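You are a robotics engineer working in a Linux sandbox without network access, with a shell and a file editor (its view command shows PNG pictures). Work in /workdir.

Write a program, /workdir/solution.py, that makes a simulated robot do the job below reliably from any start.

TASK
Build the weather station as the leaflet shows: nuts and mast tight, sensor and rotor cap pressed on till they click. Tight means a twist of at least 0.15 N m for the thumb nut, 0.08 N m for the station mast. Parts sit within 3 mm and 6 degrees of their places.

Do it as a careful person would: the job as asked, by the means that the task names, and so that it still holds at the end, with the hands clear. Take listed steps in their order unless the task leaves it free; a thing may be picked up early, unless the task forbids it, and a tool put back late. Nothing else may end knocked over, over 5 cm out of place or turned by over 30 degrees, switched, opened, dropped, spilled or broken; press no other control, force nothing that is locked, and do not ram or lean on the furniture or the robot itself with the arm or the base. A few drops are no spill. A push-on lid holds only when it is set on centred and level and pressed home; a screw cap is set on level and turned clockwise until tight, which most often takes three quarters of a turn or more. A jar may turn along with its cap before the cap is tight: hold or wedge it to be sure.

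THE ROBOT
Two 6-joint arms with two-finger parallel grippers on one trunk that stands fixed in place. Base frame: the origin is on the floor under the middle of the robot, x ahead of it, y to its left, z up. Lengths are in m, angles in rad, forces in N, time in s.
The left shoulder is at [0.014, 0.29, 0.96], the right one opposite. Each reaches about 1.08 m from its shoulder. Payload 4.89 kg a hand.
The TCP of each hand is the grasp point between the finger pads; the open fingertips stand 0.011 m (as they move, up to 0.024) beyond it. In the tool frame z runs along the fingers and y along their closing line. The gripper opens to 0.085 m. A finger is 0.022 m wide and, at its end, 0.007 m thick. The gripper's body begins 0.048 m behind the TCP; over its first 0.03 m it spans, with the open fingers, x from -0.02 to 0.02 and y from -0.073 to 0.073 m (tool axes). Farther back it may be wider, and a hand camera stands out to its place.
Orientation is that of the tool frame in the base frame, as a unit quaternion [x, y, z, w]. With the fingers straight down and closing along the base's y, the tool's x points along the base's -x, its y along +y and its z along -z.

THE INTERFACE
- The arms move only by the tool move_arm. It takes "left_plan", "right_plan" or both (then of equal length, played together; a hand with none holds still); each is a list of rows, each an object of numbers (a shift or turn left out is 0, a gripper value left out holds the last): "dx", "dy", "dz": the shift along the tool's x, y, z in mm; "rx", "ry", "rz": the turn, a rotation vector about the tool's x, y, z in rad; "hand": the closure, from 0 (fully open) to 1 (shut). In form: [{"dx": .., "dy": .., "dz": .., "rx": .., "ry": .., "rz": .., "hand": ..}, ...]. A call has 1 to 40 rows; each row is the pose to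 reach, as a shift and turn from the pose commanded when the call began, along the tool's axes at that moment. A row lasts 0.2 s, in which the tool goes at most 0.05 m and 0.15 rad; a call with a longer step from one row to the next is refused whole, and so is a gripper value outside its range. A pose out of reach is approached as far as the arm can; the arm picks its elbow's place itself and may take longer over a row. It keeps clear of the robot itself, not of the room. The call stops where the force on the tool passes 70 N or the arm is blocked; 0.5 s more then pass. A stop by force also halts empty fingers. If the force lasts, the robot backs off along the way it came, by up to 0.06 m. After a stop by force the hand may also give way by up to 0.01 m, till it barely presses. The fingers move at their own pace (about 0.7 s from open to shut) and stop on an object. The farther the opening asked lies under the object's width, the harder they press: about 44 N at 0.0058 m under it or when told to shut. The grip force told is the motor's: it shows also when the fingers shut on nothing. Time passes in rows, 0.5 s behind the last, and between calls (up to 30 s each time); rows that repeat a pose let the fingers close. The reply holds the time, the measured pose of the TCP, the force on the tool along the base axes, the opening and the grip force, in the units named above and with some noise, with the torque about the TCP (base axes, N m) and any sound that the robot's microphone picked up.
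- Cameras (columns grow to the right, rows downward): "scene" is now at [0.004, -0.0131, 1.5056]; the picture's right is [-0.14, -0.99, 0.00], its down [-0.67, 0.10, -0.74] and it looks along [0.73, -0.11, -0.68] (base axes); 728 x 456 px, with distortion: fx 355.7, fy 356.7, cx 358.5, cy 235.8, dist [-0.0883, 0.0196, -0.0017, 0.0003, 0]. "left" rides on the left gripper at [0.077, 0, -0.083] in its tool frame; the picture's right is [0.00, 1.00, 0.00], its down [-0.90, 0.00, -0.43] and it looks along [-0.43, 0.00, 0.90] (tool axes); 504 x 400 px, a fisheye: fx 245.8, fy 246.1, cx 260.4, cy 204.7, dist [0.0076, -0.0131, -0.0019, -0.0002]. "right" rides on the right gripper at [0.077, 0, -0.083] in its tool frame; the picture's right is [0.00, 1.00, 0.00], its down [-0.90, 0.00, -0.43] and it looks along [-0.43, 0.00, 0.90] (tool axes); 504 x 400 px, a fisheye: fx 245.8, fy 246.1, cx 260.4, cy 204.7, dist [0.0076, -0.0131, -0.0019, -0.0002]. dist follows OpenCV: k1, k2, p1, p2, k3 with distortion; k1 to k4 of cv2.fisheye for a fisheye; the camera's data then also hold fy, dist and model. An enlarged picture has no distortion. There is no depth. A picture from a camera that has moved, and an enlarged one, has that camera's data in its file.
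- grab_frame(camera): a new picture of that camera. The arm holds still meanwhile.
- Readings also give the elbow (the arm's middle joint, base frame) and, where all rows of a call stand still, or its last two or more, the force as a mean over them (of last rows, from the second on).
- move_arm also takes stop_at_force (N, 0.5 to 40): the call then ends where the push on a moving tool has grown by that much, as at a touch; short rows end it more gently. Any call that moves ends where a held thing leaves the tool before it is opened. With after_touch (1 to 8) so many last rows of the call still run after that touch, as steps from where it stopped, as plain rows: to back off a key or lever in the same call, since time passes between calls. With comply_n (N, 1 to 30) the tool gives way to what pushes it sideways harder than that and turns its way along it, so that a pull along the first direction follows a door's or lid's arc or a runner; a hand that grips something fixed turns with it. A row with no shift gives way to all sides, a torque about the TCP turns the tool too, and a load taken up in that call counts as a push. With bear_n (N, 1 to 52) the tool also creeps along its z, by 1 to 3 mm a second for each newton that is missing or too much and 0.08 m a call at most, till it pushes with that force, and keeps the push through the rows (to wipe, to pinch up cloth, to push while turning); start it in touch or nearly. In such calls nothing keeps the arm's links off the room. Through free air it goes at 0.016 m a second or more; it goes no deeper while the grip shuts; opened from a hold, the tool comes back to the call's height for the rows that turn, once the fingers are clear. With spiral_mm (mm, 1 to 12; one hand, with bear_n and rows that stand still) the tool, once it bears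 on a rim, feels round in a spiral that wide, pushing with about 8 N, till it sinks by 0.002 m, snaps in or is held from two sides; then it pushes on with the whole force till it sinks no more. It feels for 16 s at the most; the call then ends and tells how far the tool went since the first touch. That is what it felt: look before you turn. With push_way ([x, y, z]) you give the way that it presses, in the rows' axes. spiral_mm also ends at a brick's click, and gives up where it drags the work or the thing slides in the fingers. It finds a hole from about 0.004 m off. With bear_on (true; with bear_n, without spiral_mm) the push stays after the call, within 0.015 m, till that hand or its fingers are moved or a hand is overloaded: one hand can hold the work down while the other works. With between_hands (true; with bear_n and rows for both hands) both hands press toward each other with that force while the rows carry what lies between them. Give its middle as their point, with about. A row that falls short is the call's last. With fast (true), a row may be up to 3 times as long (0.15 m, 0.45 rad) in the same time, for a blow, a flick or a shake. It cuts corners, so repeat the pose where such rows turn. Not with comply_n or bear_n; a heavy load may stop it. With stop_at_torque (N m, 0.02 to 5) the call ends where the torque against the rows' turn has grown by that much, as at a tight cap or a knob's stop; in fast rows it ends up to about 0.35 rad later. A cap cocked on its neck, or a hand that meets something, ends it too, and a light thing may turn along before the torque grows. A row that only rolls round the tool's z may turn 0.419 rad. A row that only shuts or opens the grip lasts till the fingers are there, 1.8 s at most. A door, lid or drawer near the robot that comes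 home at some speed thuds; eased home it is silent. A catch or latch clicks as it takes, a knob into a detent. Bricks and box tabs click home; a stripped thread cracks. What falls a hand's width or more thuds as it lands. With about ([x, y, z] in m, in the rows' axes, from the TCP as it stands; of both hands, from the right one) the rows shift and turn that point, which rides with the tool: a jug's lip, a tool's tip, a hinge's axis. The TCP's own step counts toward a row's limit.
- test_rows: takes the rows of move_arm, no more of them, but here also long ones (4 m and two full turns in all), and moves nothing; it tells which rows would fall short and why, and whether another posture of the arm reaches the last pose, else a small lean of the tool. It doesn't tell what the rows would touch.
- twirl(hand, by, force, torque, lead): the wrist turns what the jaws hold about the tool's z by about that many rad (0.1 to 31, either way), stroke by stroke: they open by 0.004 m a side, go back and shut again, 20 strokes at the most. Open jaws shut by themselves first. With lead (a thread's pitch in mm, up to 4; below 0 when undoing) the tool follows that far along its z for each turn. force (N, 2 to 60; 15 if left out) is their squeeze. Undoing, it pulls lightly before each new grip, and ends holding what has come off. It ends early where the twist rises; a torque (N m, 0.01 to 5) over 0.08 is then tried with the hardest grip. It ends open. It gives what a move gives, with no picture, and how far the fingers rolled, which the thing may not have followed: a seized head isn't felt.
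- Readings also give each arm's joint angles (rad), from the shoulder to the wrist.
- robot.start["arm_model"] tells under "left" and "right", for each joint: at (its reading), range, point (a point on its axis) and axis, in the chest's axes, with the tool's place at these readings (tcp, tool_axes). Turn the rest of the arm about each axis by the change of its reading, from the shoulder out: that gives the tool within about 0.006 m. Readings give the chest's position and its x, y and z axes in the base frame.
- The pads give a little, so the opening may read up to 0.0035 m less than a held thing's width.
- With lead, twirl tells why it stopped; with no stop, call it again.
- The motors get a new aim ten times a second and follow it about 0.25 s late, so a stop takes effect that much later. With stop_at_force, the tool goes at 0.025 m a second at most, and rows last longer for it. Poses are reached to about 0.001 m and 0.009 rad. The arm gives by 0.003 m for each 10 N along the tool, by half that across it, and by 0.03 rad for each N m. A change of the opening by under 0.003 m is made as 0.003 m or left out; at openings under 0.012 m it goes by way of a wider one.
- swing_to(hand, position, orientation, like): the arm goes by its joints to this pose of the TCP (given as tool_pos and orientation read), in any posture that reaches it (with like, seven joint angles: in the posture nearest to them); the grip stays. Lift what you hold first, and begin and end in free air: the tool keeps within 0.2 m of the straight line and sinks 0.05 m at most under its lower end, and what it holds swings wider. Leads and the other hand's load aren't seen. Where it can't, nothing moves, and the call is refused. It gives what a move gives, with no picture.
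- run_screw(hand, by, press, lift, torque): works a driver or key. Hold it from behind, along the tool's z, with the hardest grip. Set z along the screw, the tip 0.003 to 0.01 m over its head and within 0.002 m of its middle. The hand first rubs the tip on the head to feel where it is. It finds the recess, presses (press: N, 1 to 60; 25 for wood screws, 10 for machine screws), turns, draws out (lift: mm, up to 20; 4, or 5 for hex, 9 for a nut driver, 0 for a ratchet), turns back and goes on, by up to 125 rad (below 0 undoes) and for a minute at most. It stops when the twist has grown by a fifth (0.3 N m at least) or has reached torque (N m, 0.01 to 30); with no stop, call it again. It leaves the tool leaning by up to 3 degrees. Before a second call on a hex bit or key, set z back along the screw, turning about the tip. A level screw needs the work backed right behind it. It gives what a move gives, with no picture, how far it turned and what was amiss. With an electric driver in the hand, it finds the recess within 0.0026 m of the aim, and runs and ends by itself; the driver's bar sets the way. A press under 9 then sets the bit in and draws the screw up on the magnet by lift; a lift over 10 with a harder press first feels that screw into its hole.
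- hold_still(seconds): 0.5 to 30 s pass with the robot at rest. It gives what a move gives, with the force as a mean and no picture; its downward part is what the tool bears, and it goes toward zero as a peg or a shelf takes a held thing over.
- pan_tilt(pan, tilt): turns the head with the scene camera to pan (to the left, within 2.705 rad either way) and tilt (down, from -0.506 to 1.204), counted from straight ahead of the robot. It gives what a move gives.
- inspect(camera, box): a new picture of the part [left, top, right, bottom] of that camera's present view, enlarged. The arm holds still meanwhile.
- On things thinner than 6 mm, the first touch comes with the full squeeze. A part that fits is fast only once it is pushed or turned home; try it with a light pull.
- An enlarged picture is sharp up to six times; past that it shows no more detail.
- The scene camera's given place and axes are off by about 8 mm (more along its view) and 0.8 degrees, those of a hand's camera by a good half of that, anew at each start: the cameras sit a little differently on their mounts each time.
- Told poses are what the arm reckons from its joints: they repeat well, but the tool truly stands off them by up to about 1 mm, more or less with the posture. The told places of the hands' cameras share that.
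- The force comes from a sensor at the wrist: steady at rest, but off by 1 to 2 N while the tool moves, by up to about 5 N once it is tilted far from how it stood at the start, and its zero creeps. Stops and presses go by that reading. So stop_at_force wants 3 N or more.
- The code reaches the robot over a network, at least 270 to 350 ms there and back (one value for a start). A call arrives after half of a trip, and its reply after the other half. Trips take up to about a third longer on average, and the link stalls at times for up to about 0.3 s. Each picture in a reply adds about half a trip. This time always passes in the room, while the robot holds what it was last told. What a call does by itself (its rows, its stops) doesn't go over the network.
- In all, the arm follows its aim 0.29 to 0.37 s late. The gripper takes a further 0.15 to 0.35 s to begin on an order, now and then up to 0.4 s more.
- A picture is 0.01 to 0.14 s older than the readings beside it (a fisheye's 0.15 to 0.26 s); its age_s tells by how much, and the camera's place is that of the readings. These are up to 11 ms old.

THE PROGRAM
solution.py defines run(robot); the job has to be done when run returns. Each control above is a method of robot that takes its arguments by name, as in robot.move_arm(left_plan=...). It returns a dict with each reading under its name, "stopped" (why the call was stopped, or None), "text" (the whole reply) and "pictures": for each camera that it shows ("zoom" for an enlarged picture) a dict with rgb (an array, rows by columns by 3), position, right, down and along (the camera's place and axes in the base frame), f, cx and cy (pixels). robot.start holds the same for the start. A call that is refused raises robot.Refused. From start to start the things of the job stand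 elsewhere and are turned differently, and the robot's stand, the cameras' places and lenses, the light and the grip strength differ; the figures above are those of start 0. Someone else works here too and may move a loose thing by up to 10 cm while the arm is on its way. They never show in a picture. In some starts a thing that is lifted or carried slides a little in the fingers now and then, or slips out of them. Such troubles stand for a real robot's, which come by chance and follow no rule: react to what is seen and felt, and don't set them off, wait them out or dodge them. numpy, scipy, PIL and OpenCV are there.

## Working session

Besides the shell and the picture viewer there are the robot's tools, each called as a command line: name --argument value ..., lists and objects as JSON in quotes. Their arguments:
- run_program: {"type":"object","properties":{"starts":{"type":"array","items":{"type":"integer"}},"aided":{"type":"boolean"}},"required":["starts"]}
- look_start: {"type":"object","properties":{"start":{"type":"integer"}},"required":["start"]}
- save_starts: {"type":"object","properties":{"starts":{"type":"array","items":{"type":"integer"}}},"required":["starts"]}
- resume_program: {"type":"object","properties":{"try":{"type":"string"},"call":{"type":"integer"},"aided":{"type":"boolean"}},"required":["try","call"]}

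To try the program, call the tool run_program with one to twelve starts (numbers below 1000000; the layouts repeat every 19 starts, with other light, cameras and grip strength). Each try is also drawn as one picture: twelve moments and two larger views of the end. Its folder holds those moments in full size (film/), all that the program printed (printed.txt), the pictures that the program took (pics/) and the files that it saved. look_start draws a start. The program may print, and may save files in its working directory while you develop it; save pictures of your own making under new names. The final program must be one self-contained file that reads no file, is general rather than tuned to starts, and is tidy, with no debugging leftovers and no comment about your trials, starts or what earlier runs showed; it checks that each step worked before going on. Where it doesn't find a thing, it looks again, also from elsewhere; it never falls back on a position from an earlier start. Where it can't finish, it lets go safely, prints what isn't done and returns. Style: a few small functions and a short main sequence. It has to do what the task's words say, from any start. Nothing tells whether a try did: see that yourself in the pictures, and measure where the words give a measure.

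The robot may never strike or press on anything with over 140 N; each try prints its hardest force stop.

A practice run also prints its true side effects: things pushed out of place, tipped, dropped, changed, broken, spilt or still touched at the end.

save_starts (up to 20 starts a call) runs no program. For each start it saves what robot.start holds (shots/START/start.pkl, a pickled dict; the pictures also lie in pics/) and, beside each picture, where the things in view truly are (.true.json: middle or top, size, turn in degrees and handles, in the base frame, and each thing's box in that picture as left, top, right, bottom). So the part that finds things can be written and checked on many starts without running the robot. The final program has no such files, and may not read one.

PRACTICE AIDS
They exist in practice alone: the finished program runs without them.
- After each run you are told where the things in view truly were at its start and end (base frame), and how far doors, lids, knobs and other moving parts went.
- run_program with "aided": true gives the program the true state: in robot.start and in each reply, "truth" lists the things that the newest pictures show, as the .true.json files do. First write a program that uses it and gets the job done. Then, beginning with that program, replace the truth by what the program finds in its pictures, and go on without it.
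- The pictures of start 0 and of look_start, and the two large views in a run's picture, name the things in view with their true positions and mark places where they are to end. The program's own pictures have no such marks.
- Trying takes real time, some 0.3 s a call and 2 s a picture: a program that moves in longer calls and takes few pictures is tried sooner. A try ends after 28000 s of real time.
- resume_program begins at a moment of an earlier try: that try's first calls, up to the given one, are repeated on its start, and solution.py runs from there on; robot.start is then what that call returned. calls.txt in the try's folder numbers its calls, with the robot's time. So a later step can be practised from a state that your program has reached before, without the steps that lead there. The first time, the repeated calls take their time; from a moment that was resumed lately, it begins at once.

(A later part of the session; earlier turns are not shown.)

```bash
cd /workdir && ls && wc -l src/*.py && cat mk.sh
```

```text
__pycache__
core0.py
d1.py
data.py
dev.py
ed.py
exp.py
explib.py
f.sh
lib.py
mk.sh
mock.py
mont.py
noroute.pkl
old
pics
runs
shapefit.py
shots
solution.py
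src
start0
t12.py
t4.py
t6.py
tmp
   70 src/a_geometry.py
  176 src/b_shapes.py
  244 src/c_vision.py
  316 src/d_find.py
  255 src/e_arm.py
  203 src/f_plan.py
  235 src/g_hands.py
  263 src/h_job.py
 1762 total
cd /workdir; cat src/[a-z]_*.py ${1:+} > solution.py; [ "$1" = final ] || cat dev.py >> solution.py; python3 -m py_compile solution.py && wc -l solution.py
```

```bash
cd /workdir && cat src/a_*.py src/b_*.py
```

```text
"""Builds the weather station with two arms, guided by the hand cameras and by touch.

Lengths are in mm, angles in rad; a pose is a 4x4 matrix. Every thing is a model of convex
solids, which serves to find it in pictures and to keep the hands clear of it.
"""
import collections
import contextlib
import functools
import itertools

import cv2
import numpy as np
from numpy import pi
from numpy.linalg import inv, norm
from scipy.spatial import ConvexHull
from scipy.spatial.transform import Rotation

# ---------------------------------------------------------------- geometry

AHEAD, LEFT, UP = np.eye(3)
TABLE = 740.


def unit(v):
    return v / (norm(v, axis=-1, keepdims=True) + 1e-12)


def pose(shift=(0, 0, 0), turn=(0, 0, 0)):
    """A pose, or an array of poses, from shifts and rotation vectors."""
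    shift, turn = np.broadcast_arrays(np.asarray(shift, float), np.asarray(turn, float))
    T = np.zeros(shift.shape[:-1] + (4, 4))
    R = Rotation.from_rotvec(turn.reshape(-1, 3).copy()).as_matrix()
    T[..., :3, :3], T[..., :3, 3], T[..., 3, 3] = R.reshape(shift.shape + (3,)), shift, 1
    return T


def spin(angle):
    return pose(turn=np.multiply.outer(angle, UP))


def lifted(T, height):
    return pose(np.multiply.outer(height, UP)) @ T


def turn_of(T):
    return Rotation.from_matrix(T[..., :3, :3].copy()).as_rotvec()


def lean_of(T):
    """How far a tool is from pointing straight down."""
    return np.arccos(-T[..., 2, 2].clip(-1, 1))


def carried(T, points):
    return points @ np.swapaxes(T[..., :3, :3], -1, -2) + T[..., None, :3, 3]


def point(T, p):
    return T[..., :3, :3] @ np.asarray(p, float) + T[..., :3, 3]


def down(place=(0, 0, 0), yaw=0., tilt=0.):
    """The tool pointing down; a tilt about the closing line leans it to its camera's side."""
    return pose(place) @ spin(yaw) @ pose(turn=np.multiply.outer(pi - tilt, LEFT))


def between(A, B, shares):
    """Poses at these shares of the straight way from A to B."""
    D = inv(A) @ B
    return A @ pose(np.outer(shares, D[:3, 3]), np.outer(shares, turn_of(D)))


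# ---------------------------------------------------------------- the things' models

def ring(r, z, x=0., y=0., n=24):
    a = (np.arange(n) + .5) * 2 * pi / n
    return np.c_[x + r * np.cos(a), y + r * np.sin(a), np.full(n, z)]


def lathe(*profile, **place):
    return np.vstack([ring(r, z, **place) for r, z in profile])


def rod(r, bottom, top, x=0., y=0.):
    return lathe((r, bottom), (r, top), x=x, y=y, n=12)


def dome(r, height, z):
    return [(r * np.cos(a), z + height * np.sin(a)) for a in np.linspace(0, 1.4, 6)]


def box(xs, ys, zs):
    return np.array(list(itertools.product(xs, ys, zs)), float)


def slab(length, width, r, z):
    corners = ring(r, z, n=16)
    return corners + np.sign(corners) * [length / 2 - r, width / 2 - r, 0]


def bore(r, bottom, top, **place):
    """Both rims of a hole that goes through."""
    return [ring(r, top, n=16, **place), ring(r, bottom, n=16, **place)[::-1]]


COMPASS = unit(np.delete(box(*[(-1, 0, 1)] * 3), 13, 0))


class Shape:
    """Convex solids, each with its colour, and lines on their faces such as the rims of holes."""

    def __init__(self, solids, lines=(), step=1.5):
        self.colours, self.solids = zip(*solids)
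        self.lines = lines
        self.corners = np.vstack(self.solids)
        self.middle = (self.corners.min(0) + self.corners.max(0)) / 2
        self.radius = norm(self.corners - self.middle, axis=1).max()
        self.planes, edges = [], []
        for V in self.solids:
            hull = ConvexHull(V)
            N = hull.equations[:, :3]
            bevels = np.c_[COMPASS, -(V @ COMPASS.T).max(0)]
            self.planes.append(np.unique(np.vstack([hull.equations, bevels]).round(4), axis=0))
            edges += [(V[face[j - 1]], V[face[j - 2]], N[f], N[g])
                      for f, face in enumerate(hull.simplices)
                      for j, g in enumerate(hull.neighbors[f]) if g > f and N[f] @ N[g] < .9999]
        for L in lines:
            normal = unit(np.cross(L[1] - L[0], L[2] - L[1]))
            edges += [(a, b, normal, 0 * normal) for a, b in zip(L, np.roll(L, 1, 0))]
        A, B, N1, N2 = map(np.array, zip(*edges))
        length = norm(B - A, axis=1)
        count = np.ceil(length / step).astype(int)
        i = np.repeat(np.arange(len(count)), count)
        share = np.concatenate([(np.arange(n) + .5) / n for n in count])
        self.points = A[i] + (B - A)[i] * share[:, None]
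        self.spans, self.faces = ((B - A) / count[:, None])[i], (N1[i], N2[i])
        self.sharp = (N1 * N2).sum(1)[i] < .8

    def entry(self, eye, points):
        """At what share of the way from the eye to each point a solid is met; inf for none."""
        first = np.full(len(points), np.inf)
        for Q in self.planes:
            start = Q[:, :3] @ eye + Q[:, 3] + .05
            rate = (points - eye) @ Q[:, :3].T + 1e-9
            enter = np.where(rate < 0, -start / rate, 0).max(1)
            leave = np.where(rate > 0, -start / rate, np.inf).min(1)
            first = np.where(enter < leave, np.minimum(first, enter), first)
        return first

    def distance(self, points):
        return np.min([(points @ Q[:, :3].T + Q[:, 3]).max(1) for Q in self.planes], 0)

    def outline(self, eye):
        """Which of the edge points show from the eye."""
        one, two = (((eye - self.points) * N).sum(1) > 0 for N in self.faces)
        i = np.flatnonzero((one != two) | (one & self.sharp))
        return i[self.entry(eye, self.points[i]) > 1]


def tube(side, top, r, height, hole):
    profile = (r - .7, 0), (r, .7), (r, height - .7), (r - .7, height)
    return Shape([(side, lathe(*profile[:3])), (top, lathe(*profile[2:]))], bore(hole, 0, height))


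def plate(colour, solids=(), lines=()):
    shell = np.vstack([slab(119.3, 53.9, 9, 0), slab(119.3, 53.9, 9, 8.5), slab(108, 43, 3, 14)])
    holes = [ring(3.2, 14, x, n=16) for x in (-ROD_X, ROD_X)]
    return Shape([(colour, shell), *solids], [*holes, *lines], 2.5)


def board(length, width, peg_top, pegs, blocks=(), lines=()):
    solids = [box((-length / 2, length / 2), (-width / 2, width / 2), (0, 8)), *blocks,
              *[rod(2.4, 8, peg_top, x, y) for x, y in pegs]]
    return Shape([('wood', V) for V in solids], lines, 3)


def cup_shape():
    """The origin is on the peg under the block; x runs to the bowl, which opens toward y."""
    def bowl(P):
        return P[:, [1, 2, 0]] * [1, -1, 1] + [43, 1.7, 4]
    solids = [box((-2.8, 2.8), (-2.8, 2.8), (-13, 0)), box((-4, 11), (-5.5, 5.5), (0, 8)),
              box((11, 27.7), (-1.6, 1.6), (0, 8)), bowl(lathe(*dome(16, 16, 0)))]
    return Shape([('yellow', V) for V in solids], [bowl(ring(14.2, 0))])


def vane_shape():
    def level(P):
        return P[:, [2, 0, 1]] + [0, 0, 9]
    fin = np.array([(x, y, z) for y in (-1.1, 1.1) for x, z in
                    ((-32.6, 7), (-32.6, 11), (-61, 28), (-77.5, 28), (-77.5, 1.7), (-61, 1.7))])
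    return Shape([('orange', fin), ('orange', level(rod(3.2, -36, 30))),
                  ('orange', lathe((9.9, 0), (9.9, 17.5))),
                  ('steel', level(lathe((5.4, 30), (1, 49.5), n=12)))], bore(3, 0, 17.5))


ROD_X, SOCKET_X = 37.6, 13.4
THIRDS = spin(np.arange(3) * 2 * pi / 3)
SHAPES = dict(
    foot=Shape([('green', box((-80, 80), (-60, 60), (0, 14))), ('green', lathe((20, 14), (20, 47))),
                ('white', box((-54, 54), (-21.15, 21.15), (47, 50))), ('steel', rod(2.7, 50, 58)),
                *[('steel', rod(2.8, 50, 125, x)) for x in (-ROD_X, ROD_X)]], step=3),
    sensor=Shape([('red', lathe((7, 0), (8, 1), (8, 11), (7, 12))),
                  ('red', lathe((7, 12), (8, 13), (8, 21.5), (6.5, 23))),
                  ('wood', lathe((6.45, 23), (6.45, 33), (5.4, 34)))], [ring(3.2, 0)[::-1]]),
    spacer=tube('dim', 'grey', 7.5, 16, 3.35),
    louvre=plate('white', lines=[ring(11.5, 14)]),
    roof=plate('blue', solids=[('steel', rod(3.1, 14, 26))]),
    nut=Shape([('yellow', rod(7, 0, 4)), ('yellow', lathe((13, 4), (13, 13.2), (12.2, 14)))],
              bore(3.4, 0, 14)),
    mast=Shape([('steel', lathe((10, 0), (10, 50.5))), ('sky', lathe((10, 50.5), (9, 51.5))),
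                ('steel', rod(2.8, 51.5, 120)), ('sky', rod(2.5, 120, 121))], step=2),
    vane=vane_shape(),
    collar=tube('yellow', 'yellow', 8.9, 18, 3.25),
    hub=Shape([('grey', lathe((24.8, 0), (24.8, 15.6), n=48))],
              [*bore(3.2, 0, 15.6), *carried(THIRDS, ring(4.3, 15.6, SOCKET_X, n=4))]),
    cup=cup_shape(),
    cap=Shape([('grey', lathe((12.8, 0), *dome(12.8, 9, 9)))], [ring(3.2, 0)[::-1]]),
    peg_board=board(160, 136, 16, itertools.product((-54, 0, 54), (-48, 0, 48))),
    rotor_board=board(170, 260, 22, [(60, 35), (3, -108), (-11, -45), (-59, -106)],
                      [box((-26.5, 8), (-2, 124.5), (8, 23.5))],
                      [ring(4.3, 23.5, -3, y, n=4) for y in (10, 60, 110)]),
    leaflet=Shape([('white', np.array([(x, y, z) for y in (-210, 210)
                                       for x, z in ((-85, 0), (85, 0), (69, 300))]))], step=8),
    finger=Shape([('grey', np.vstack([box((-11.5, 11.5), (-.3, 8), (.5,)),
                                      box((-11.5, 11.5), (-.3, 14), (-12, -40))])),
                  ('grey', np.vstack([box((-20, 20), (1, 20), (-34,)),
                                      box((-20, 20), (-4, 45), (-65, -100))]))], step=20),
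    palm=Shape([('grey', box((-20, 20), (-45, 45), (-48, -100))), ('grey', rod(39, -200, -85)),
                ('grey', box((-58, 105), (-22, 22), (-80, -120))), ('grey', rod(60, -300, -195))],
               step=50),
)

# The ways in which a thing can lie, and how many turns about its axis leave it the same.
UPRIGHT, FLIPPED, LYING = np.eye(4), pose(turn=(pi, 0, 0)), pose(turn=(0, pi / 2, 0))
ROLLED = pose(turn=(pi / 2, 0, 0))
RESTS = dict(
    sensor=[UPRIGHT, LYING, FLIPPED], spacer=[UPRIGHT, LYING], louvre=[UPRIGHT, FLIPPED],
    roof=[UPRIGHT, FLIPPED], nut=[UPRIGHT, LYING, FLIPPED], mast=[UPRIGHT, LYING],
    vane=[UPRIGHT, ROLLED, inv(ROLLED)], collar=[UPRIGHT, LYING], hub=[UPRIGHT, LYING, FLIPPED],
    cup=[pose(turn=(0, -.17, 0)) @ ROLLED, pose(turn=(0, .08, 0)) @ inv(ROLLED)],
    cap=[UPRIGHT, LYING, FLIPPED], foot=[UPRIGHT], peg_board=[UPRIGHT], rotor_board=[UPRIGHT],
    leaflet=[UPRIGHT])
ROUND = 24
TURNS = dict(sensor=ROUND, spacer=ROUND, nut=ROUND, mast=ROUND, collar=ROUND, cap=ROUND, hub=3,
             louvre=2, roof=2, foot=2, peg_board=2, leaflet=1, rotor_board=1, vane=1, cup=1)
FIXTURES = 'leaflet', 'rotor_board', 'peg_board'
```

```bash
cd /workdir && cat src/c_*.py src/d_*.py
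```

```text
# ---------------------------------------------------------------- seeing

# Logarithms of red/green, blue/green and green, each against the table top's colour.
COLOURS = dict(
    table=[(.03, .04, -.1), (-.01, .1, -.26)], wood=[(-.03, -.15, .48), (-.05, -.21, -.03)],
    grass=[(-.27, -.5, -.23)], green=[(-.42, .08, .03), (-.31, .02, -.35)], blue=[(-.47, .38, .34)],
    white=[(-.21, .17, .81), (-.14, .06, .87)], red=[(.58, .01, -.29)],
    grey=[(-.22, .24, -.15), (-.2, .23, -.64), (-.14, .18, -1.22)],
    yellow=[(.03, -.55, .24), (.15, -1, -.4)], orange=[(.38, -.32, .19), (.6, -.78, -.41)])
MOUNT_SPREAD = np.array([3, 3, 8, .008, .008, .008])


class Thing:
    def __init__(self, kind, T):
        self.kind, self.shape, self.T = kind, SHAPES[kind], T

    @property
    def middle(self):
        return point(self.T, self.shape.middle)

    @property
    def corners(self):
        return carried(self.T, self.shape.corners)

    def distance(self, points):
        return self.shape.distance(carried(inv(self.T), points))

    def entry(self, eye, points):
        back = inv(self.T)
        return self.shape.entry(point(back, eye), carried(back, points))


class Camera:
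    """What is learnt of a hand's camera: how it truly sits, and how it renders the table."""

    def __init__(self):
        self.error, self.table = np.eye(4), None


class View:
    """A picture. Near things are those that the hands had before the camera when it was taken."""

    def __init__(self, picture, camera, near=()):
        self.camera, self.near, self.told = camera, list(near), np.eye(4)
        self.told[:3] = np.array([picture[k] for k in ('right', 'down', 'along', 'position')]).T
        self.told[:3, 3] *= 1000
        self.f, self.centre = picture['f'], np.array([picture['cx'], picture['cy']])
        self.rgb = cv2.GaussianBlur(picture['rgb'].astype(np.float32), (0, 0), 1)
        self.size, self.soft = np.array(self.rgb.shape[1::-1]), np.sqrt(self.rgb + 8)
        if camera.table is None:
            camera.table = np.median(self.rgb[100:-100, 100:-100], (0, 1))

    @property
    def C(self):
        return self.told @ self.camera.error

    @property
    def eye(self):
        return self.C[:3, 3]

    def project(self, points):
        C = self.C
        local = (points - C[:3, 3]) @ C[:3, :3]
        return self.centre + self.f * local[..., :2] / np.maximum(local[..., 2:], 5)

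    def ray(self, pixel):
        return unit(self.C[:3, :3] @ np.r_[(pixel - self.centre) / self.f, 1])

    def scale(self, place):
        """Pixels to the mm there."""
        return self.f / norm(place - self.eye)

    def holds(self, pixels, border=4):
        return ((pixels >= border) & (pixels < self.size - border)).all(-1)

    def colours(self):
        """For each colour a picture: 1 where it surely is, -1 where it surely is not."""
        log = np.log((self.rgb + 4) / (self.camera.table + 4)).transpose(2, 0, 1)
        a, b, light = log[0] - log[1], log[2] - log[1], log[1]
        far = np.sqrt([np.min([(a - A) ** 2 + (b - B) ** 2 + .06 * (light - L) ** 2
                               for A, B, L in samples], 0) for samples in COLOURS.values()])
        best, second = np.partition(far, 1, axis=0)[:2]
        lead = np.clip((np.where(far == best, second, best) - far) / .07, -1, 1)
        found = dict(zip(COLOURS, lead))
        found['sky'] = np.max([found[c] for c in ('white', 'grey', 'blue')], 0)
        found['steel'], found['dim'] = np.maximum(found['white'], -.1), np.maximum(found['grey'], -.3)
        return found

    def edge_field(self):
        """The picture's edges as vectors, each turned by twice its normal's angle."""
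        slope = cv2.Sobel(self.soft, -1, 1, 0) + 1j * cv2.Sobel(self.soft, -1, 0, 1)
        square = (slope ** 2).sum(2) / 16
        return np.dstack([square.real, square.imag]) / (abs(square) + .1)[..., None]

    def paint(self, thing, corner=(0, 0), size=None):
        """A picture of the thing: its solids' numbers, counted from 1."""
        labels = np.zeros((self.size if size is None else size)[::-1], np.uint8)
        solids = [carried(thing.T, V) for V in thing.shape.solids]
        for k in np.argsort([V[:, 2].max() for V in solids]):
            hull = cv2.convexHull(np.int32((self.project(solids[k]) - corner) * 8))
            cv2.fillConvexPoly(labels, hull, int(k) + 1, shift=3)
        return labels

    def edges(self, thing, others):
        """The thing's edge points that show, with the piece of edge that each stands for."""
        eye = self.eye
        i = thing.shape.outline(point(inv(thing.T), eye))
        i = i[self.holds(self.project(carried(thing.T, thing.shape.points[i])))]
        way = unit(thing.middle - eye)
        for other in [o for o in self.near + others if o is not thing]:
            if norm(np.cross(other.middle - eye, way)) < other.shape.radius + thing.shape.radius:
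                i = i[other.entry(eye, carried(thing.T, thing.shape.points[i])) > .995]
        return thing.shape.points[i], thing.shape.spans[i]


def traced(view, T, points, spans):
    """Edge points in the picture: their pixels, the edge's direction there and its length."""
    pixels = view.project(carried(T, points))
    along = view.project(carried(T, points + spans)) - pixels
    return pixels, unit(along), norm(along, axis=-1)


def nearest_edges(view, pixels, along, reach):
    """Across each model edge: how far off the picture's edge lies, and how clear it is."""
    across = along[:, ::-1] * [1, -1]
    steps = np.arange(-reach - 2, reach + 3.)
    profile = 0
    for side in (-1.2, 0, 1.2):
        at = np.float32((pixels + side * along)[:, None] + across[:, None] * steps[:, None])
        profile += cv2.remap(view.soft, at, None, cv2.INTER_LINEAR, borderMode=cv2.BORDER_REPLICATE)
    slope = norm(profile[:, 2:] - profile[:, :-2], axis=2) / 3
    before, mid, after = slope[:, :-2], slope[:, 1:-1], slope[:, 2:]
    merit = np.sqrt(np.minimum(mid, 1)) * np.exp(-(steps[2:-2] / reach) ** 2)
    merit *= (mid >= before) & (mid >= after) & (mid > .12)
    best = np.arange(len(mid)), merit.argmax(1)
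    a, b, c = before[best], mid[best], after[best]
    offset = steps[2:-2][best[1]] + np.clip(.5 * (a - c) / (a - 2 * b + c - 1e-9), -.5, .5)
    return offset, np.clip(b / .5, 0, 1) * (merit[best] > 0)


def edge_terms(view, thing, guide, edges, reach):
    """For least squares: each edge point's miss, its weight, its place, and how a shift moves it.

    The picture's edges are sought near those of the guide.
    """
    pixels, along, length = traced(view, guide.T, *edges)
    miss, clear = nearest_edges(view, pixels, along, reach)
    weight = clear * length / (1 + (miss * 3 / reach) ** 2) * 60 / (length.sum() + 100)
    C, X, across = view.C, carried(thing.T, edges[0]), along[:, ::-1] * [1, -1]
    miss += ((pixels - view.project(X)) * across).sum(1)
    pull = np.c_[across * view.f, -(across * (pixels - view.centre)).sum(1)] @ C[:3, :3].T
    return miss, weight, X, pull / ((X - C[:3, 3]) @ C[:3, 2])[:, None]


def twist_rows(frame, X, pull):
    return np.c_[pull @ frame[:3, :3], np.cross(X - frame[:3, 3], pull) @ frame[:3, :3]]


def twisted(frame, twist):
    return frame @ pose(twist[..., :3], twist[..., 3:]) @ inv(frame)


def agreement(thing, views, others):
    """The share of the thing's edges that the pictures bear out, and those edges' length."""
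    found, total = 0, 1e-6
    for view in views:
        pixels, along, length = traced(view, thing.T, *view.edges(thing, others))
        if len(pixels):
            miss, clear = nearest_edges(view, pixels, along, 3)
            scale = view.scale(thing.middle)
            found += length @ (clear * np.exp(-(miss / (1 + .15 * scale)) ** 2)) / scale
            total += length.sum() / scale
    return found / total, total / len(views)


def fit(thing, views, others, spread, frame=None, reaches=(5, 4, 3, 3), start=np.zeros(6),
        guides=None, camera=None):
    """Moves the thing onto the pictures' edges by a twist in the frame, and gives that twist.

    The spread tells how large a twist is to be expected. With a camera, its place on the hand is
    corrected too.
    """
    frame = pose(thing.middle) if frame is None else frame
    spread = np.r_[spread, MOUNT_SPREAD * (1 if camera else 1e-6)]
    T, twist = thing.T, np.r_[start, np.zeros(6)]
    thing.T = twisted(frame, twist[:6]) @ T
    for k, reach in enumerate(reaches):
        leads = guides if guides and k == 0 else [thing] * len(views)
        if k in (0, 1, 4):
            shown = [view.edges(lead, others) for view, lead in zip(views, leads)]
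        H, g = np.diag(spread ** -2), -twist / spread ** 2
        for view, lead, edges in zip(views, leads, shown):
            if len(edges[0]):
                miss, weight, X, pull = edge_terms(view, thing, lead, edges, reach)
                J = np.c_[twist_rows(frame, X, pull), -twist_rows(view.C, X, pull)]
                H, g = H + J.T @ (weight[:, None] * J), g + J.T @ (weight * miss)
        step = np.linalg.solve(H, g)
        twist = twist + step
        thing.T = twisted(frame, twist[:6]) @ T
        if camera:
            camera.error = camera.error @ pose(step[6:9], step[9:])
    return twist[:6]


def sweep(thing, views, others, spread, frame):
    """The twist, of many tried, that lays the thing's edges best on the pictures'."""
    chance, best = np.random.default_rng(0), np.zeros((1, 6))
    shown = [view.edges(thing, others) for view in views]
    shown = [[part[::len(part) // 120 + 1] for part in edges] for edges in shown]
    for width in (1, .5, .25, .12):
        twists = chance.choice(best, 300) + width * spread * chance.normal(size=(300, 6))
        T, score = twisted(frame, twists) @ thing.T, -.003 * norm(twists / spread, axis=1) ** 2
        for view, edges in zip(views, shown):
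            if len(edges[0]):
                blur = 1 + .4 * width * spread[:3].max() * view.scale(thing.middle)
                pixels, along, length = traced(view, T, *edges)
                field = cv2.remap(cv2.GaussianBlur(view.edge_field, (0, 0), blur),
                                  np.float32(pixels), None, cv2.INTER_LINEAR) @ (1, 1j)
                match = -(field * (along @ (1, -1j)) ** 2).real * blur ** .5
                score += (match * length).sum(1) / length.sum(1) / len(views)
        best = twists[np.argsort(-score)[:12]]
    return best[0]


def settle(thing, views, others, *spreads, frame=None):
    """Fits the thing from where it is thought to be and from the best of a sweep.

    A later, wider spread wins only where it fits clearly better. Gives the share of the thing's
    edges that the pictures bear out.
    """
    frame = pose(thing.middle) if frame is None else frame
    before, results = thing.T, []
    for rank, spread in enumerate(map(np.array, spreads)):
        thing.T = before
        for start in (np.zeros(6), sweep(thing, views, others, spread, frame)):
            thing.T = before
            twist = fit(thing, views, others, spread, frame, start=start)
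            share = agreement(thing, views, others)[0]
            results.append((share - .06 * rank - .003 * norm(twist / spread) ** 2, share, thing.T))
    _, share, thing.T = max(results, key=lambda result: result[0])
    return share


# ---------------------------------------------------------------- finding things

# For each colour: the kinds that show it, with the least patch, in square mm, that each gives.
SIGNS = dict(
    green=dict(foot=6000), blue=dict(roof=2500), white=dict(louvre=2500), orange=dict(vane=150),
    red=dict(sensor=90), yellow=dict(cup=550, nut=200, collar=100),
    grey=dict(hub=600, cap=220, spacer=70, mast=40), sky=dict(mast=40))
SIGN = {kind: colour for colour, kinds in SIGNS.items() for kind in kinds}
KIT = dict(foot=1, sensor=1, spacer=6, louvre=2, roof=1, nut=2, mast=1, vane=1, collar=1, hub=1,
           cup=3, cap=1)


def resting(kind, rest, yaw, place):
    """A thing that lies in that way, with its middle over the place on which it stands."""
    thing = Thing(kind, spin(yaw) @ rest)
    thing.T = pose(place - np.r_[thing.middle[:2], thing.corners[:, 2].min()]) @ thing.T
    return thing


def yaws(kind, rest):
    """The turns on the table that give the thing another outline."""
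    if abs(rest[2, 2]) < .9:
        return np.arange(0, 2 * pi, pi / 12)
    return [0.] if TURNS[kind] > 2 else np.arange(0, 2 * pi / TURNS[kind], pi / 18)


def alike(kind, T):
    """The poses that cannot be told from this one."""
    return T @ spin(np.arange(TURNS[kind]) * 2 * pi / TURNS[kind])


def wobble(kind):
    """How much the lean of a thing on a flat top may differ from that of its model."""
    return .04 if kind in ('cup', 'vane') else .001


def ground(view, pixel, things):
    """Where the sight through a pixel meets the table or something on it."""
    ray = view.ray(pixel)
    end = view.eye + ray * (TABLE - view.eye[2]) / min(ray[2], -.05)
    share = min([1] + [thing.entry(view.eye, end[None])[0] for thing in things])
    return view.eye + share * (end - view.eye)


def slide_to(thing, view, pixel):
    ray, middle = view.ray(pixel), thing.middle
    thing.T = pose(view.eye + ray * (middle[2] - view.eye[2]) / ray[2] - middle) @ thing.T


def colour_match(thing, view, colours, reach):
    """Slides the thing to where it covers the most of its colours. Gives that area, and its own."""
    pixels = view.project(thing.corners)
    low = np.int32(np.clip(pixels.min(0) - 1, -reach, view.size))
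    size = np.int32(np.clip(pixels.max(0) + 2, 0, view.size + reach)) - low
    if size.min() < 2:
        return 0, 1
    labels, score = view.paint(thing, low, size), 0
    crop = np.float32([[1, 0, reach - low[0]], [0, 1, reach - low[1]]])
    for colour in set(thing.shape.colours):
        mask = np.float32([0] + [c == colour for c in thing.shape.colours])[labels]
        patch = cv2.warpAffine(colours[colour], crop, (size + 2 * reach).tolist(), flags=0)
        score += cv2.matchTemplate(patch, mask, cv2.TM_CCORR)
    shift = np.array(cv2.minMaxLoc(score)[3]) - reach
    slide_to(thing, view, view.project(thing.middle) + shift)
    area = view.scale(thing.middle) ** 2
    return score.max() / area, max(np.count_nonzero(labels), 1) / area


def explain(view, colours, thing, margin=2.):
    """Takes what the thing accounts for out of the colour pictures."""
    labels = view.paint(thing)
    if not labels.any():
        return
    width = 2 * int(margin * view.scale(thing.middle) + 1.5) + 1
    holes = np.zeros_like(labels)
    for line in thing.shape.lines:
        cv2.fillConvexPoly(holes, np.int32(view.project(carried(thing.T, line))), 1)
    covered, holes = (cv2.dilate(mask, np.ones((width, width))) > 0 for mask in (labels, holes))
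    for colour, picture in colours.items():
        if thing.kind in FIXTURES[1:]:
            mask = covered if colour == 'wood' else holes
        else:
            own = {*thing.shape.colours, 'steel', 'sky', 'dim'}
            mask = covered if colour in own or thing.kind not in KIT else holes
        picture[mask] = np.minimum(picture[mask], 0) * (thing.kind in FIXTURES)


def unexplained(view, things):
    colours = view.colours()
    for thing in things + view.near:
        explain(view, colours, thing)
    return colours


def blobs(view, picture):
    """The patches of a colour, largest first: middle pixel, size, pixel count, wholly in view."""
    _, _, stats, middles = cv2.connectedComponentsWithStats(np.uint8(picture > .15))
    return [(middles[k], stats[k, 2:4].max(), stats[k, 4],
             view.holds(np.array([stats[k, :2], stats[k, :2] + stats[k, 2:4]]), 1).all())
            for k in 1 + np.argsort(-stats[1:, 4]) if stats[k, 4] > 25]


def guesses(kinds, view, colours, pixel, base, reach, count=4):
    """The likeliest ways for things of those kinds to lie at a pixel, judged by colour."""
    ranked = []
    for kind, rests in kinds.items():
        for rest in rests:
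            tried = []
            for yaw in yaws(kind, rest):
                thing = resting(kind, rest, yaw, base)
                slide_to(thing, view, pixel)
                tried.append((*colour_match(thing, view, colours, reach), thing))
            tried.sort(key=lambda guess: -guess[0])
            other_way = [g for g in tried if (g[2].T[:3, :3] * tried[0][2].T[:3, :3]).sum() < 1]
            ranked += tried[:1] + other_way[:1]
    ranked.sort(key=lambda guess: -guess[0])
    return [g for g in ranked[:count] if g[0] > .75 * ranked[0][0] > 0]


def overlap(one, other):
    """Whether a new find stands where a part is known to be."""
    if other.kind in FIXTURES[1:] or (
            norm(one.middle - other.middle) > one.shape.radius + other.shape.radius):
        return False
    cores = carried(one.T, np.array([V.mean(0) for V in one.shape.solids]))
    return other.distance(np.vstack([one.corners, cores])).min() < -4 or (
        other.distance(cores).min() < 1)


def identify(kinds, views, colours, pixel, reach, others, raised=False):
    """What lies at a pixel of the first view, if anything. Its credit tells how sure that is."""
    view, ranked = views[0], []
    base = ground(view, pixel, others)
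    for score, own, thing in guesses(kinds, view, colours, pixel, base, reach, 2 + 3 * len(views)):
        colour_match(thing, view, colours, 8)
        lean = wobble(thing.kind)
        if raised or thing.kind == 'mast':
            settle(thing, views, others, (4, 4, 6, *[.08 if raised else .005] * 3))
        fit(thing, views, others, (3, 3, .5, lean, lean, .2), reaches=(6, 4, 3, 3))
        share, length = agreement(thing, views, others)
        thing.credit = share + .5 * score / own
        upright = thing.T[2, 2] > .9
        if thing.credit > .6 and not any(overlap(thing, other) for other in others):
            ranked.append(((share - .2) * length + 4 * np.sqrt(score) + 12 * upright, thing))
    return max(ranked, key=lambda pair: pair[0], default=(0, None))[1]


def guide(thing, view, colours, others, reach=25.):
    """The thing as this one picture alone would place it."""
    copy = Thing(thing.kind, thing.T)
    colour_match(copy, view, colours, int(reach * view.scale(copy.middle)))
    fit(copy, [view], others, (5, 5, 8, .02, .02, .05), reaches=(8, 6, 4, 3))
    return copy


class Scene:
    """The table top and the things on it; the station is the foot and what has been put on it."""

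    def __init__(self):
        self.plan = View(dict(rgb=np.zeros((260, 560, 3)), right=(0, -1, 0), down=(-1, 0, 0), f=1e4,
                              along=(0, 0, -1), position=(.9, -.15, 30.74), cx=280, cy=130), Camera())
        self.fixtures, self.station, self.loose = [], [], []
        self.depths, self.site, self.last_seen = None, None, {}
        self.upset = {'sensor', 'spacer', 'collar', 'cup'}

    def things(self, but=None):
        return [t for t in self.fixtures + self.station + self.loose if t is not but]

    def floor(self):
        """The height above which a hand meets nothing that may have been overlooked."""
        return TABLE + (30 if any(thing.kind == 'mast' for thing in self.things()) else 125)

    def chart(self, views):
        """Finds the table top, the leaflet and the boards in pictures of all of it."""
        colours = self.flattened(views)
        top = cv2.morphologyEx(np.uint8(colours['grass'] < 0), cv2.MORPH_OPEN, np.ones((25, 25)))
        top = cv2.morphologyEx(top, cv2.MORPH_CLOSE, np.ones((15, 15)))
        self.depths = 3 * cv2.distanceTransform(np.pad(top[1:-1, 1:-1], 1), cv2.DIST_L2, 3)
        self.fixtures, self.loose = [], []
        for kind in FIXTURES:
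            self.fixtures.append(self.fixture(kind, colours, views))
            colours['wood'][self.plan.paint(self.fixtures[-1]) > 0] = -1

    def flattened(self, views):
        """Colour pictures of the table as from far above, 3 mm to the pixel."""
        rows, columns = np.indices((260, 560))
        places = np.dstack([1290 - 3. * rows, 690 - 3. * columns, np.full(rows.shape, TABLE + 4)])
        colours = {c: np.full(rows.shape, unseen, np.float32)
                   for c, unseen in dict(wood=-.5, white=0, grass=1).items()}
        nearest = np.inf
        for view in views:
            pixels, seen = np.float32(view.project(places)), view.colours()
            seen.update(wood=seen['wood'] + .5, white=seen['white'].clip(0) - seen['table'].clip(0))
            distance = np.where(view.holds(pixels), norm(places - view.eye, axis=2), np.inf)
            better, nearest = distance < nearest, np.minimum(distance, nearest)
            for c in colours:
                colours[c][better] = cv2.remap(seen[c], pixels, None, cv2.INTER_LINEAR)[better]
        return colours

    def fixture(self, kind, colours, views):
        """The leaflet, which faces the robot, or one of the boards that the parts came on."""
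        rough = guesses({kind: [UPRIGHT]}, self.plan, colours, self.plan.centre, TABLE * UP, 230)[0][2].T
        options = [Thing(kind, T) for T in rough @ spin(np.array([0, pi]))
                   if kind != 'leaflet' or T[0, 0] >= 0]
        if kind == 'leaflet':
            options = [Thing(kind, options[0].T @ spin(yaw)) for yaw in (-.3, -.15, 0, .15, .3)]
        for thing in options:
            fit(thing, views, self.fixtures, (9, 9, .1, 1e-4, 1e-4, .1), reaches=(16, 12, 8, 6, 4, 3))
        return max(options, key=lambda thing: agreement(thing, views, self.fixtures)[0])

    def inland(self, places):
        """How far places lie inside the table's edge."""
        pixels = np.int32(self.plan.project(places).clip(0, self.plan.size - 1))
        return self.depths[pixels[..., 1], pixels[..., 0]]

    def sought(self, colour):
        """The kinds that a patch of that colour may be, with the ways in which they may lie."""
        known = {thing.kind for thing in self.things()} & {'foot', 'mast'}
        return {kind: RESTS[kind] if kind in self.upset else [UPRIGHT]
                for kind in SIGNS[colour] if kind not in known}

    def forget(self, view):
        """Drops the loose things that should show in the picture and don't."""
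        colours = view.colours()
        for thing in [t for t in self.loose if view.holds(view.project(t.corners)).all()]:
            copy, others = Thing(thing.kind, thing.T), self.things(but=thing)
            if len(view.edges(copy, others)[0]) > .6 * len(view.edges(copy, [])[0]):
                score, own = colour_match(copy, view, colours, int(4 * view.scale(copy.middle)))
                if score < .15 * own and agreement(thing, [view], others)[0] < .3:
                    self.loose.remove(thing)

    def discover(self, view, signs=SIGNS):
        """Adds the things that show in the picture and are not yet known."""
        colours = unexplained(view, self.things())
        for colour in signs:
            tried = []
            while self.sought(colour) and (
                    new := [b for b in blobs(view, colours[colour]) if b[1:3] not in tried]):
                pixel, size, count, whole = new[0]
                tried.append((size, count))
                base = ground(view, pixel, self.things())
                scale = view.scale(base)
                kinds = {kind: rests for kind, rests in self.sought(colour).items()
                         if count > SIGNS[colour][kind] * scale ** 2
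                         and size < 7 * SHAPES[kind].radius * scale}
                if whole and self.inland(base) > 0 and (thing := identify(
                        kinds, [view], colours, pixel, int(size * .4) + 6, self.things())):
                    if view.holds(view.project(thing.middle), 20):
                        self.loose.append(thing)
                    explain(view, colours, thing)

    def locate(self, thing, views):
        """Tells from two close views, the first from above, what the thing is and how it lies."""
        self.loose.remove(thing)
        others, top, finds = self.things(), views[0], []
        for raised in (False, True):
            if find := identify(self.sought(SIGN[thing.kind]), views, unexplained(top, others),
                                top.project(thing.middle), int(10 * top.scale(thing.middle)), others,
                                raised):
                lean = wobble(find.kind)
                find.credit = .5 + settle(find, views, others, (2, 2, 3, lean, lean, .03),
                                          (3, 3, 4, .12, .12, .08))
                finds.append(find)
                if find.credit > .95:
                    break
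        if not finds:
            return self.discover(top)
        thing = max(finds, key=lambda find: find.credit)
        thing.T = lifted(thing.T, max(TABLE - thing.corners[:, 2].min(), 0))
        if thing.kind == 'hub':
            find_sockets(thing, views, others)
        if TURNS[thing.kind] == ROUND:
            thing.T = thing.T @ spin(np.arctan2(thing.T[2, 1], thing.T[2, 0]))
        self.loose.append(thing)
        return thing

    def move_station(self, host, before):
        """What was put on after the host goes along with it."""
        for rider in self.station[self.station.index(host) + 1:]:
            rider.T = host.T @ inv(before) @ rider.T

    def sight(self, host, views):
        """Finds anew where a part of the station is. Gives how well the pictures bear that out."""
        before, cups = host.T, [thing for thing in self.station if thing.kind == 'cup']
        if host.kind == 'hub':
            find_sockets(host, views, [thing for thing in self.station if thing not in cups])
            places = [inv(before) @ cup.T for cup in cups]
            host.T = max(host.T @ THIRDS, key=lambda T: sum(
                agreement(Thing('cup', T @ place), views, [])[0] for place in places))
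            self.move_station(host, before)
            before = host.T
        share = settle(host, views, self.station, (1.5, 1.5, 1, .001, .001, .01))
        self.move_station(host, before)
        return share

    def refind_station(self, view):
        """Follows the station if it has been shifted."""
        foot = self.station[0]
        if agreement(foot, [view], self.station)[0] < .35:
            before, reach = foot.T, int(110 * view.scale(foot.middle))
            if found := identify({'foot': [UPRIGHT]}, [view], view.colours(),
                                 view.project(foot.middle), reach, self.fixtures):
                foot.T = max(alike('foot', found.T), key=lambda T: T[:3, 0] @ before[:3, 0])
                self.move_station(foot, before)


def find_sockets(hub, views, others):
    """Turns the hub about its axis to where its sockets show."""
    results = []
    for T in hub.T @ spin(np.linspace(-1, 1, 17)):
        hub.T = T
        fit(hub, views, others, (.5, .5, .3, .001, .001, .1), T, reaches=(6, 4, 3))
        results.append((agreement(hub, views, others)[0], hub.T))
    hub.T = max(results, key=lambda result: result[0])[1]
```

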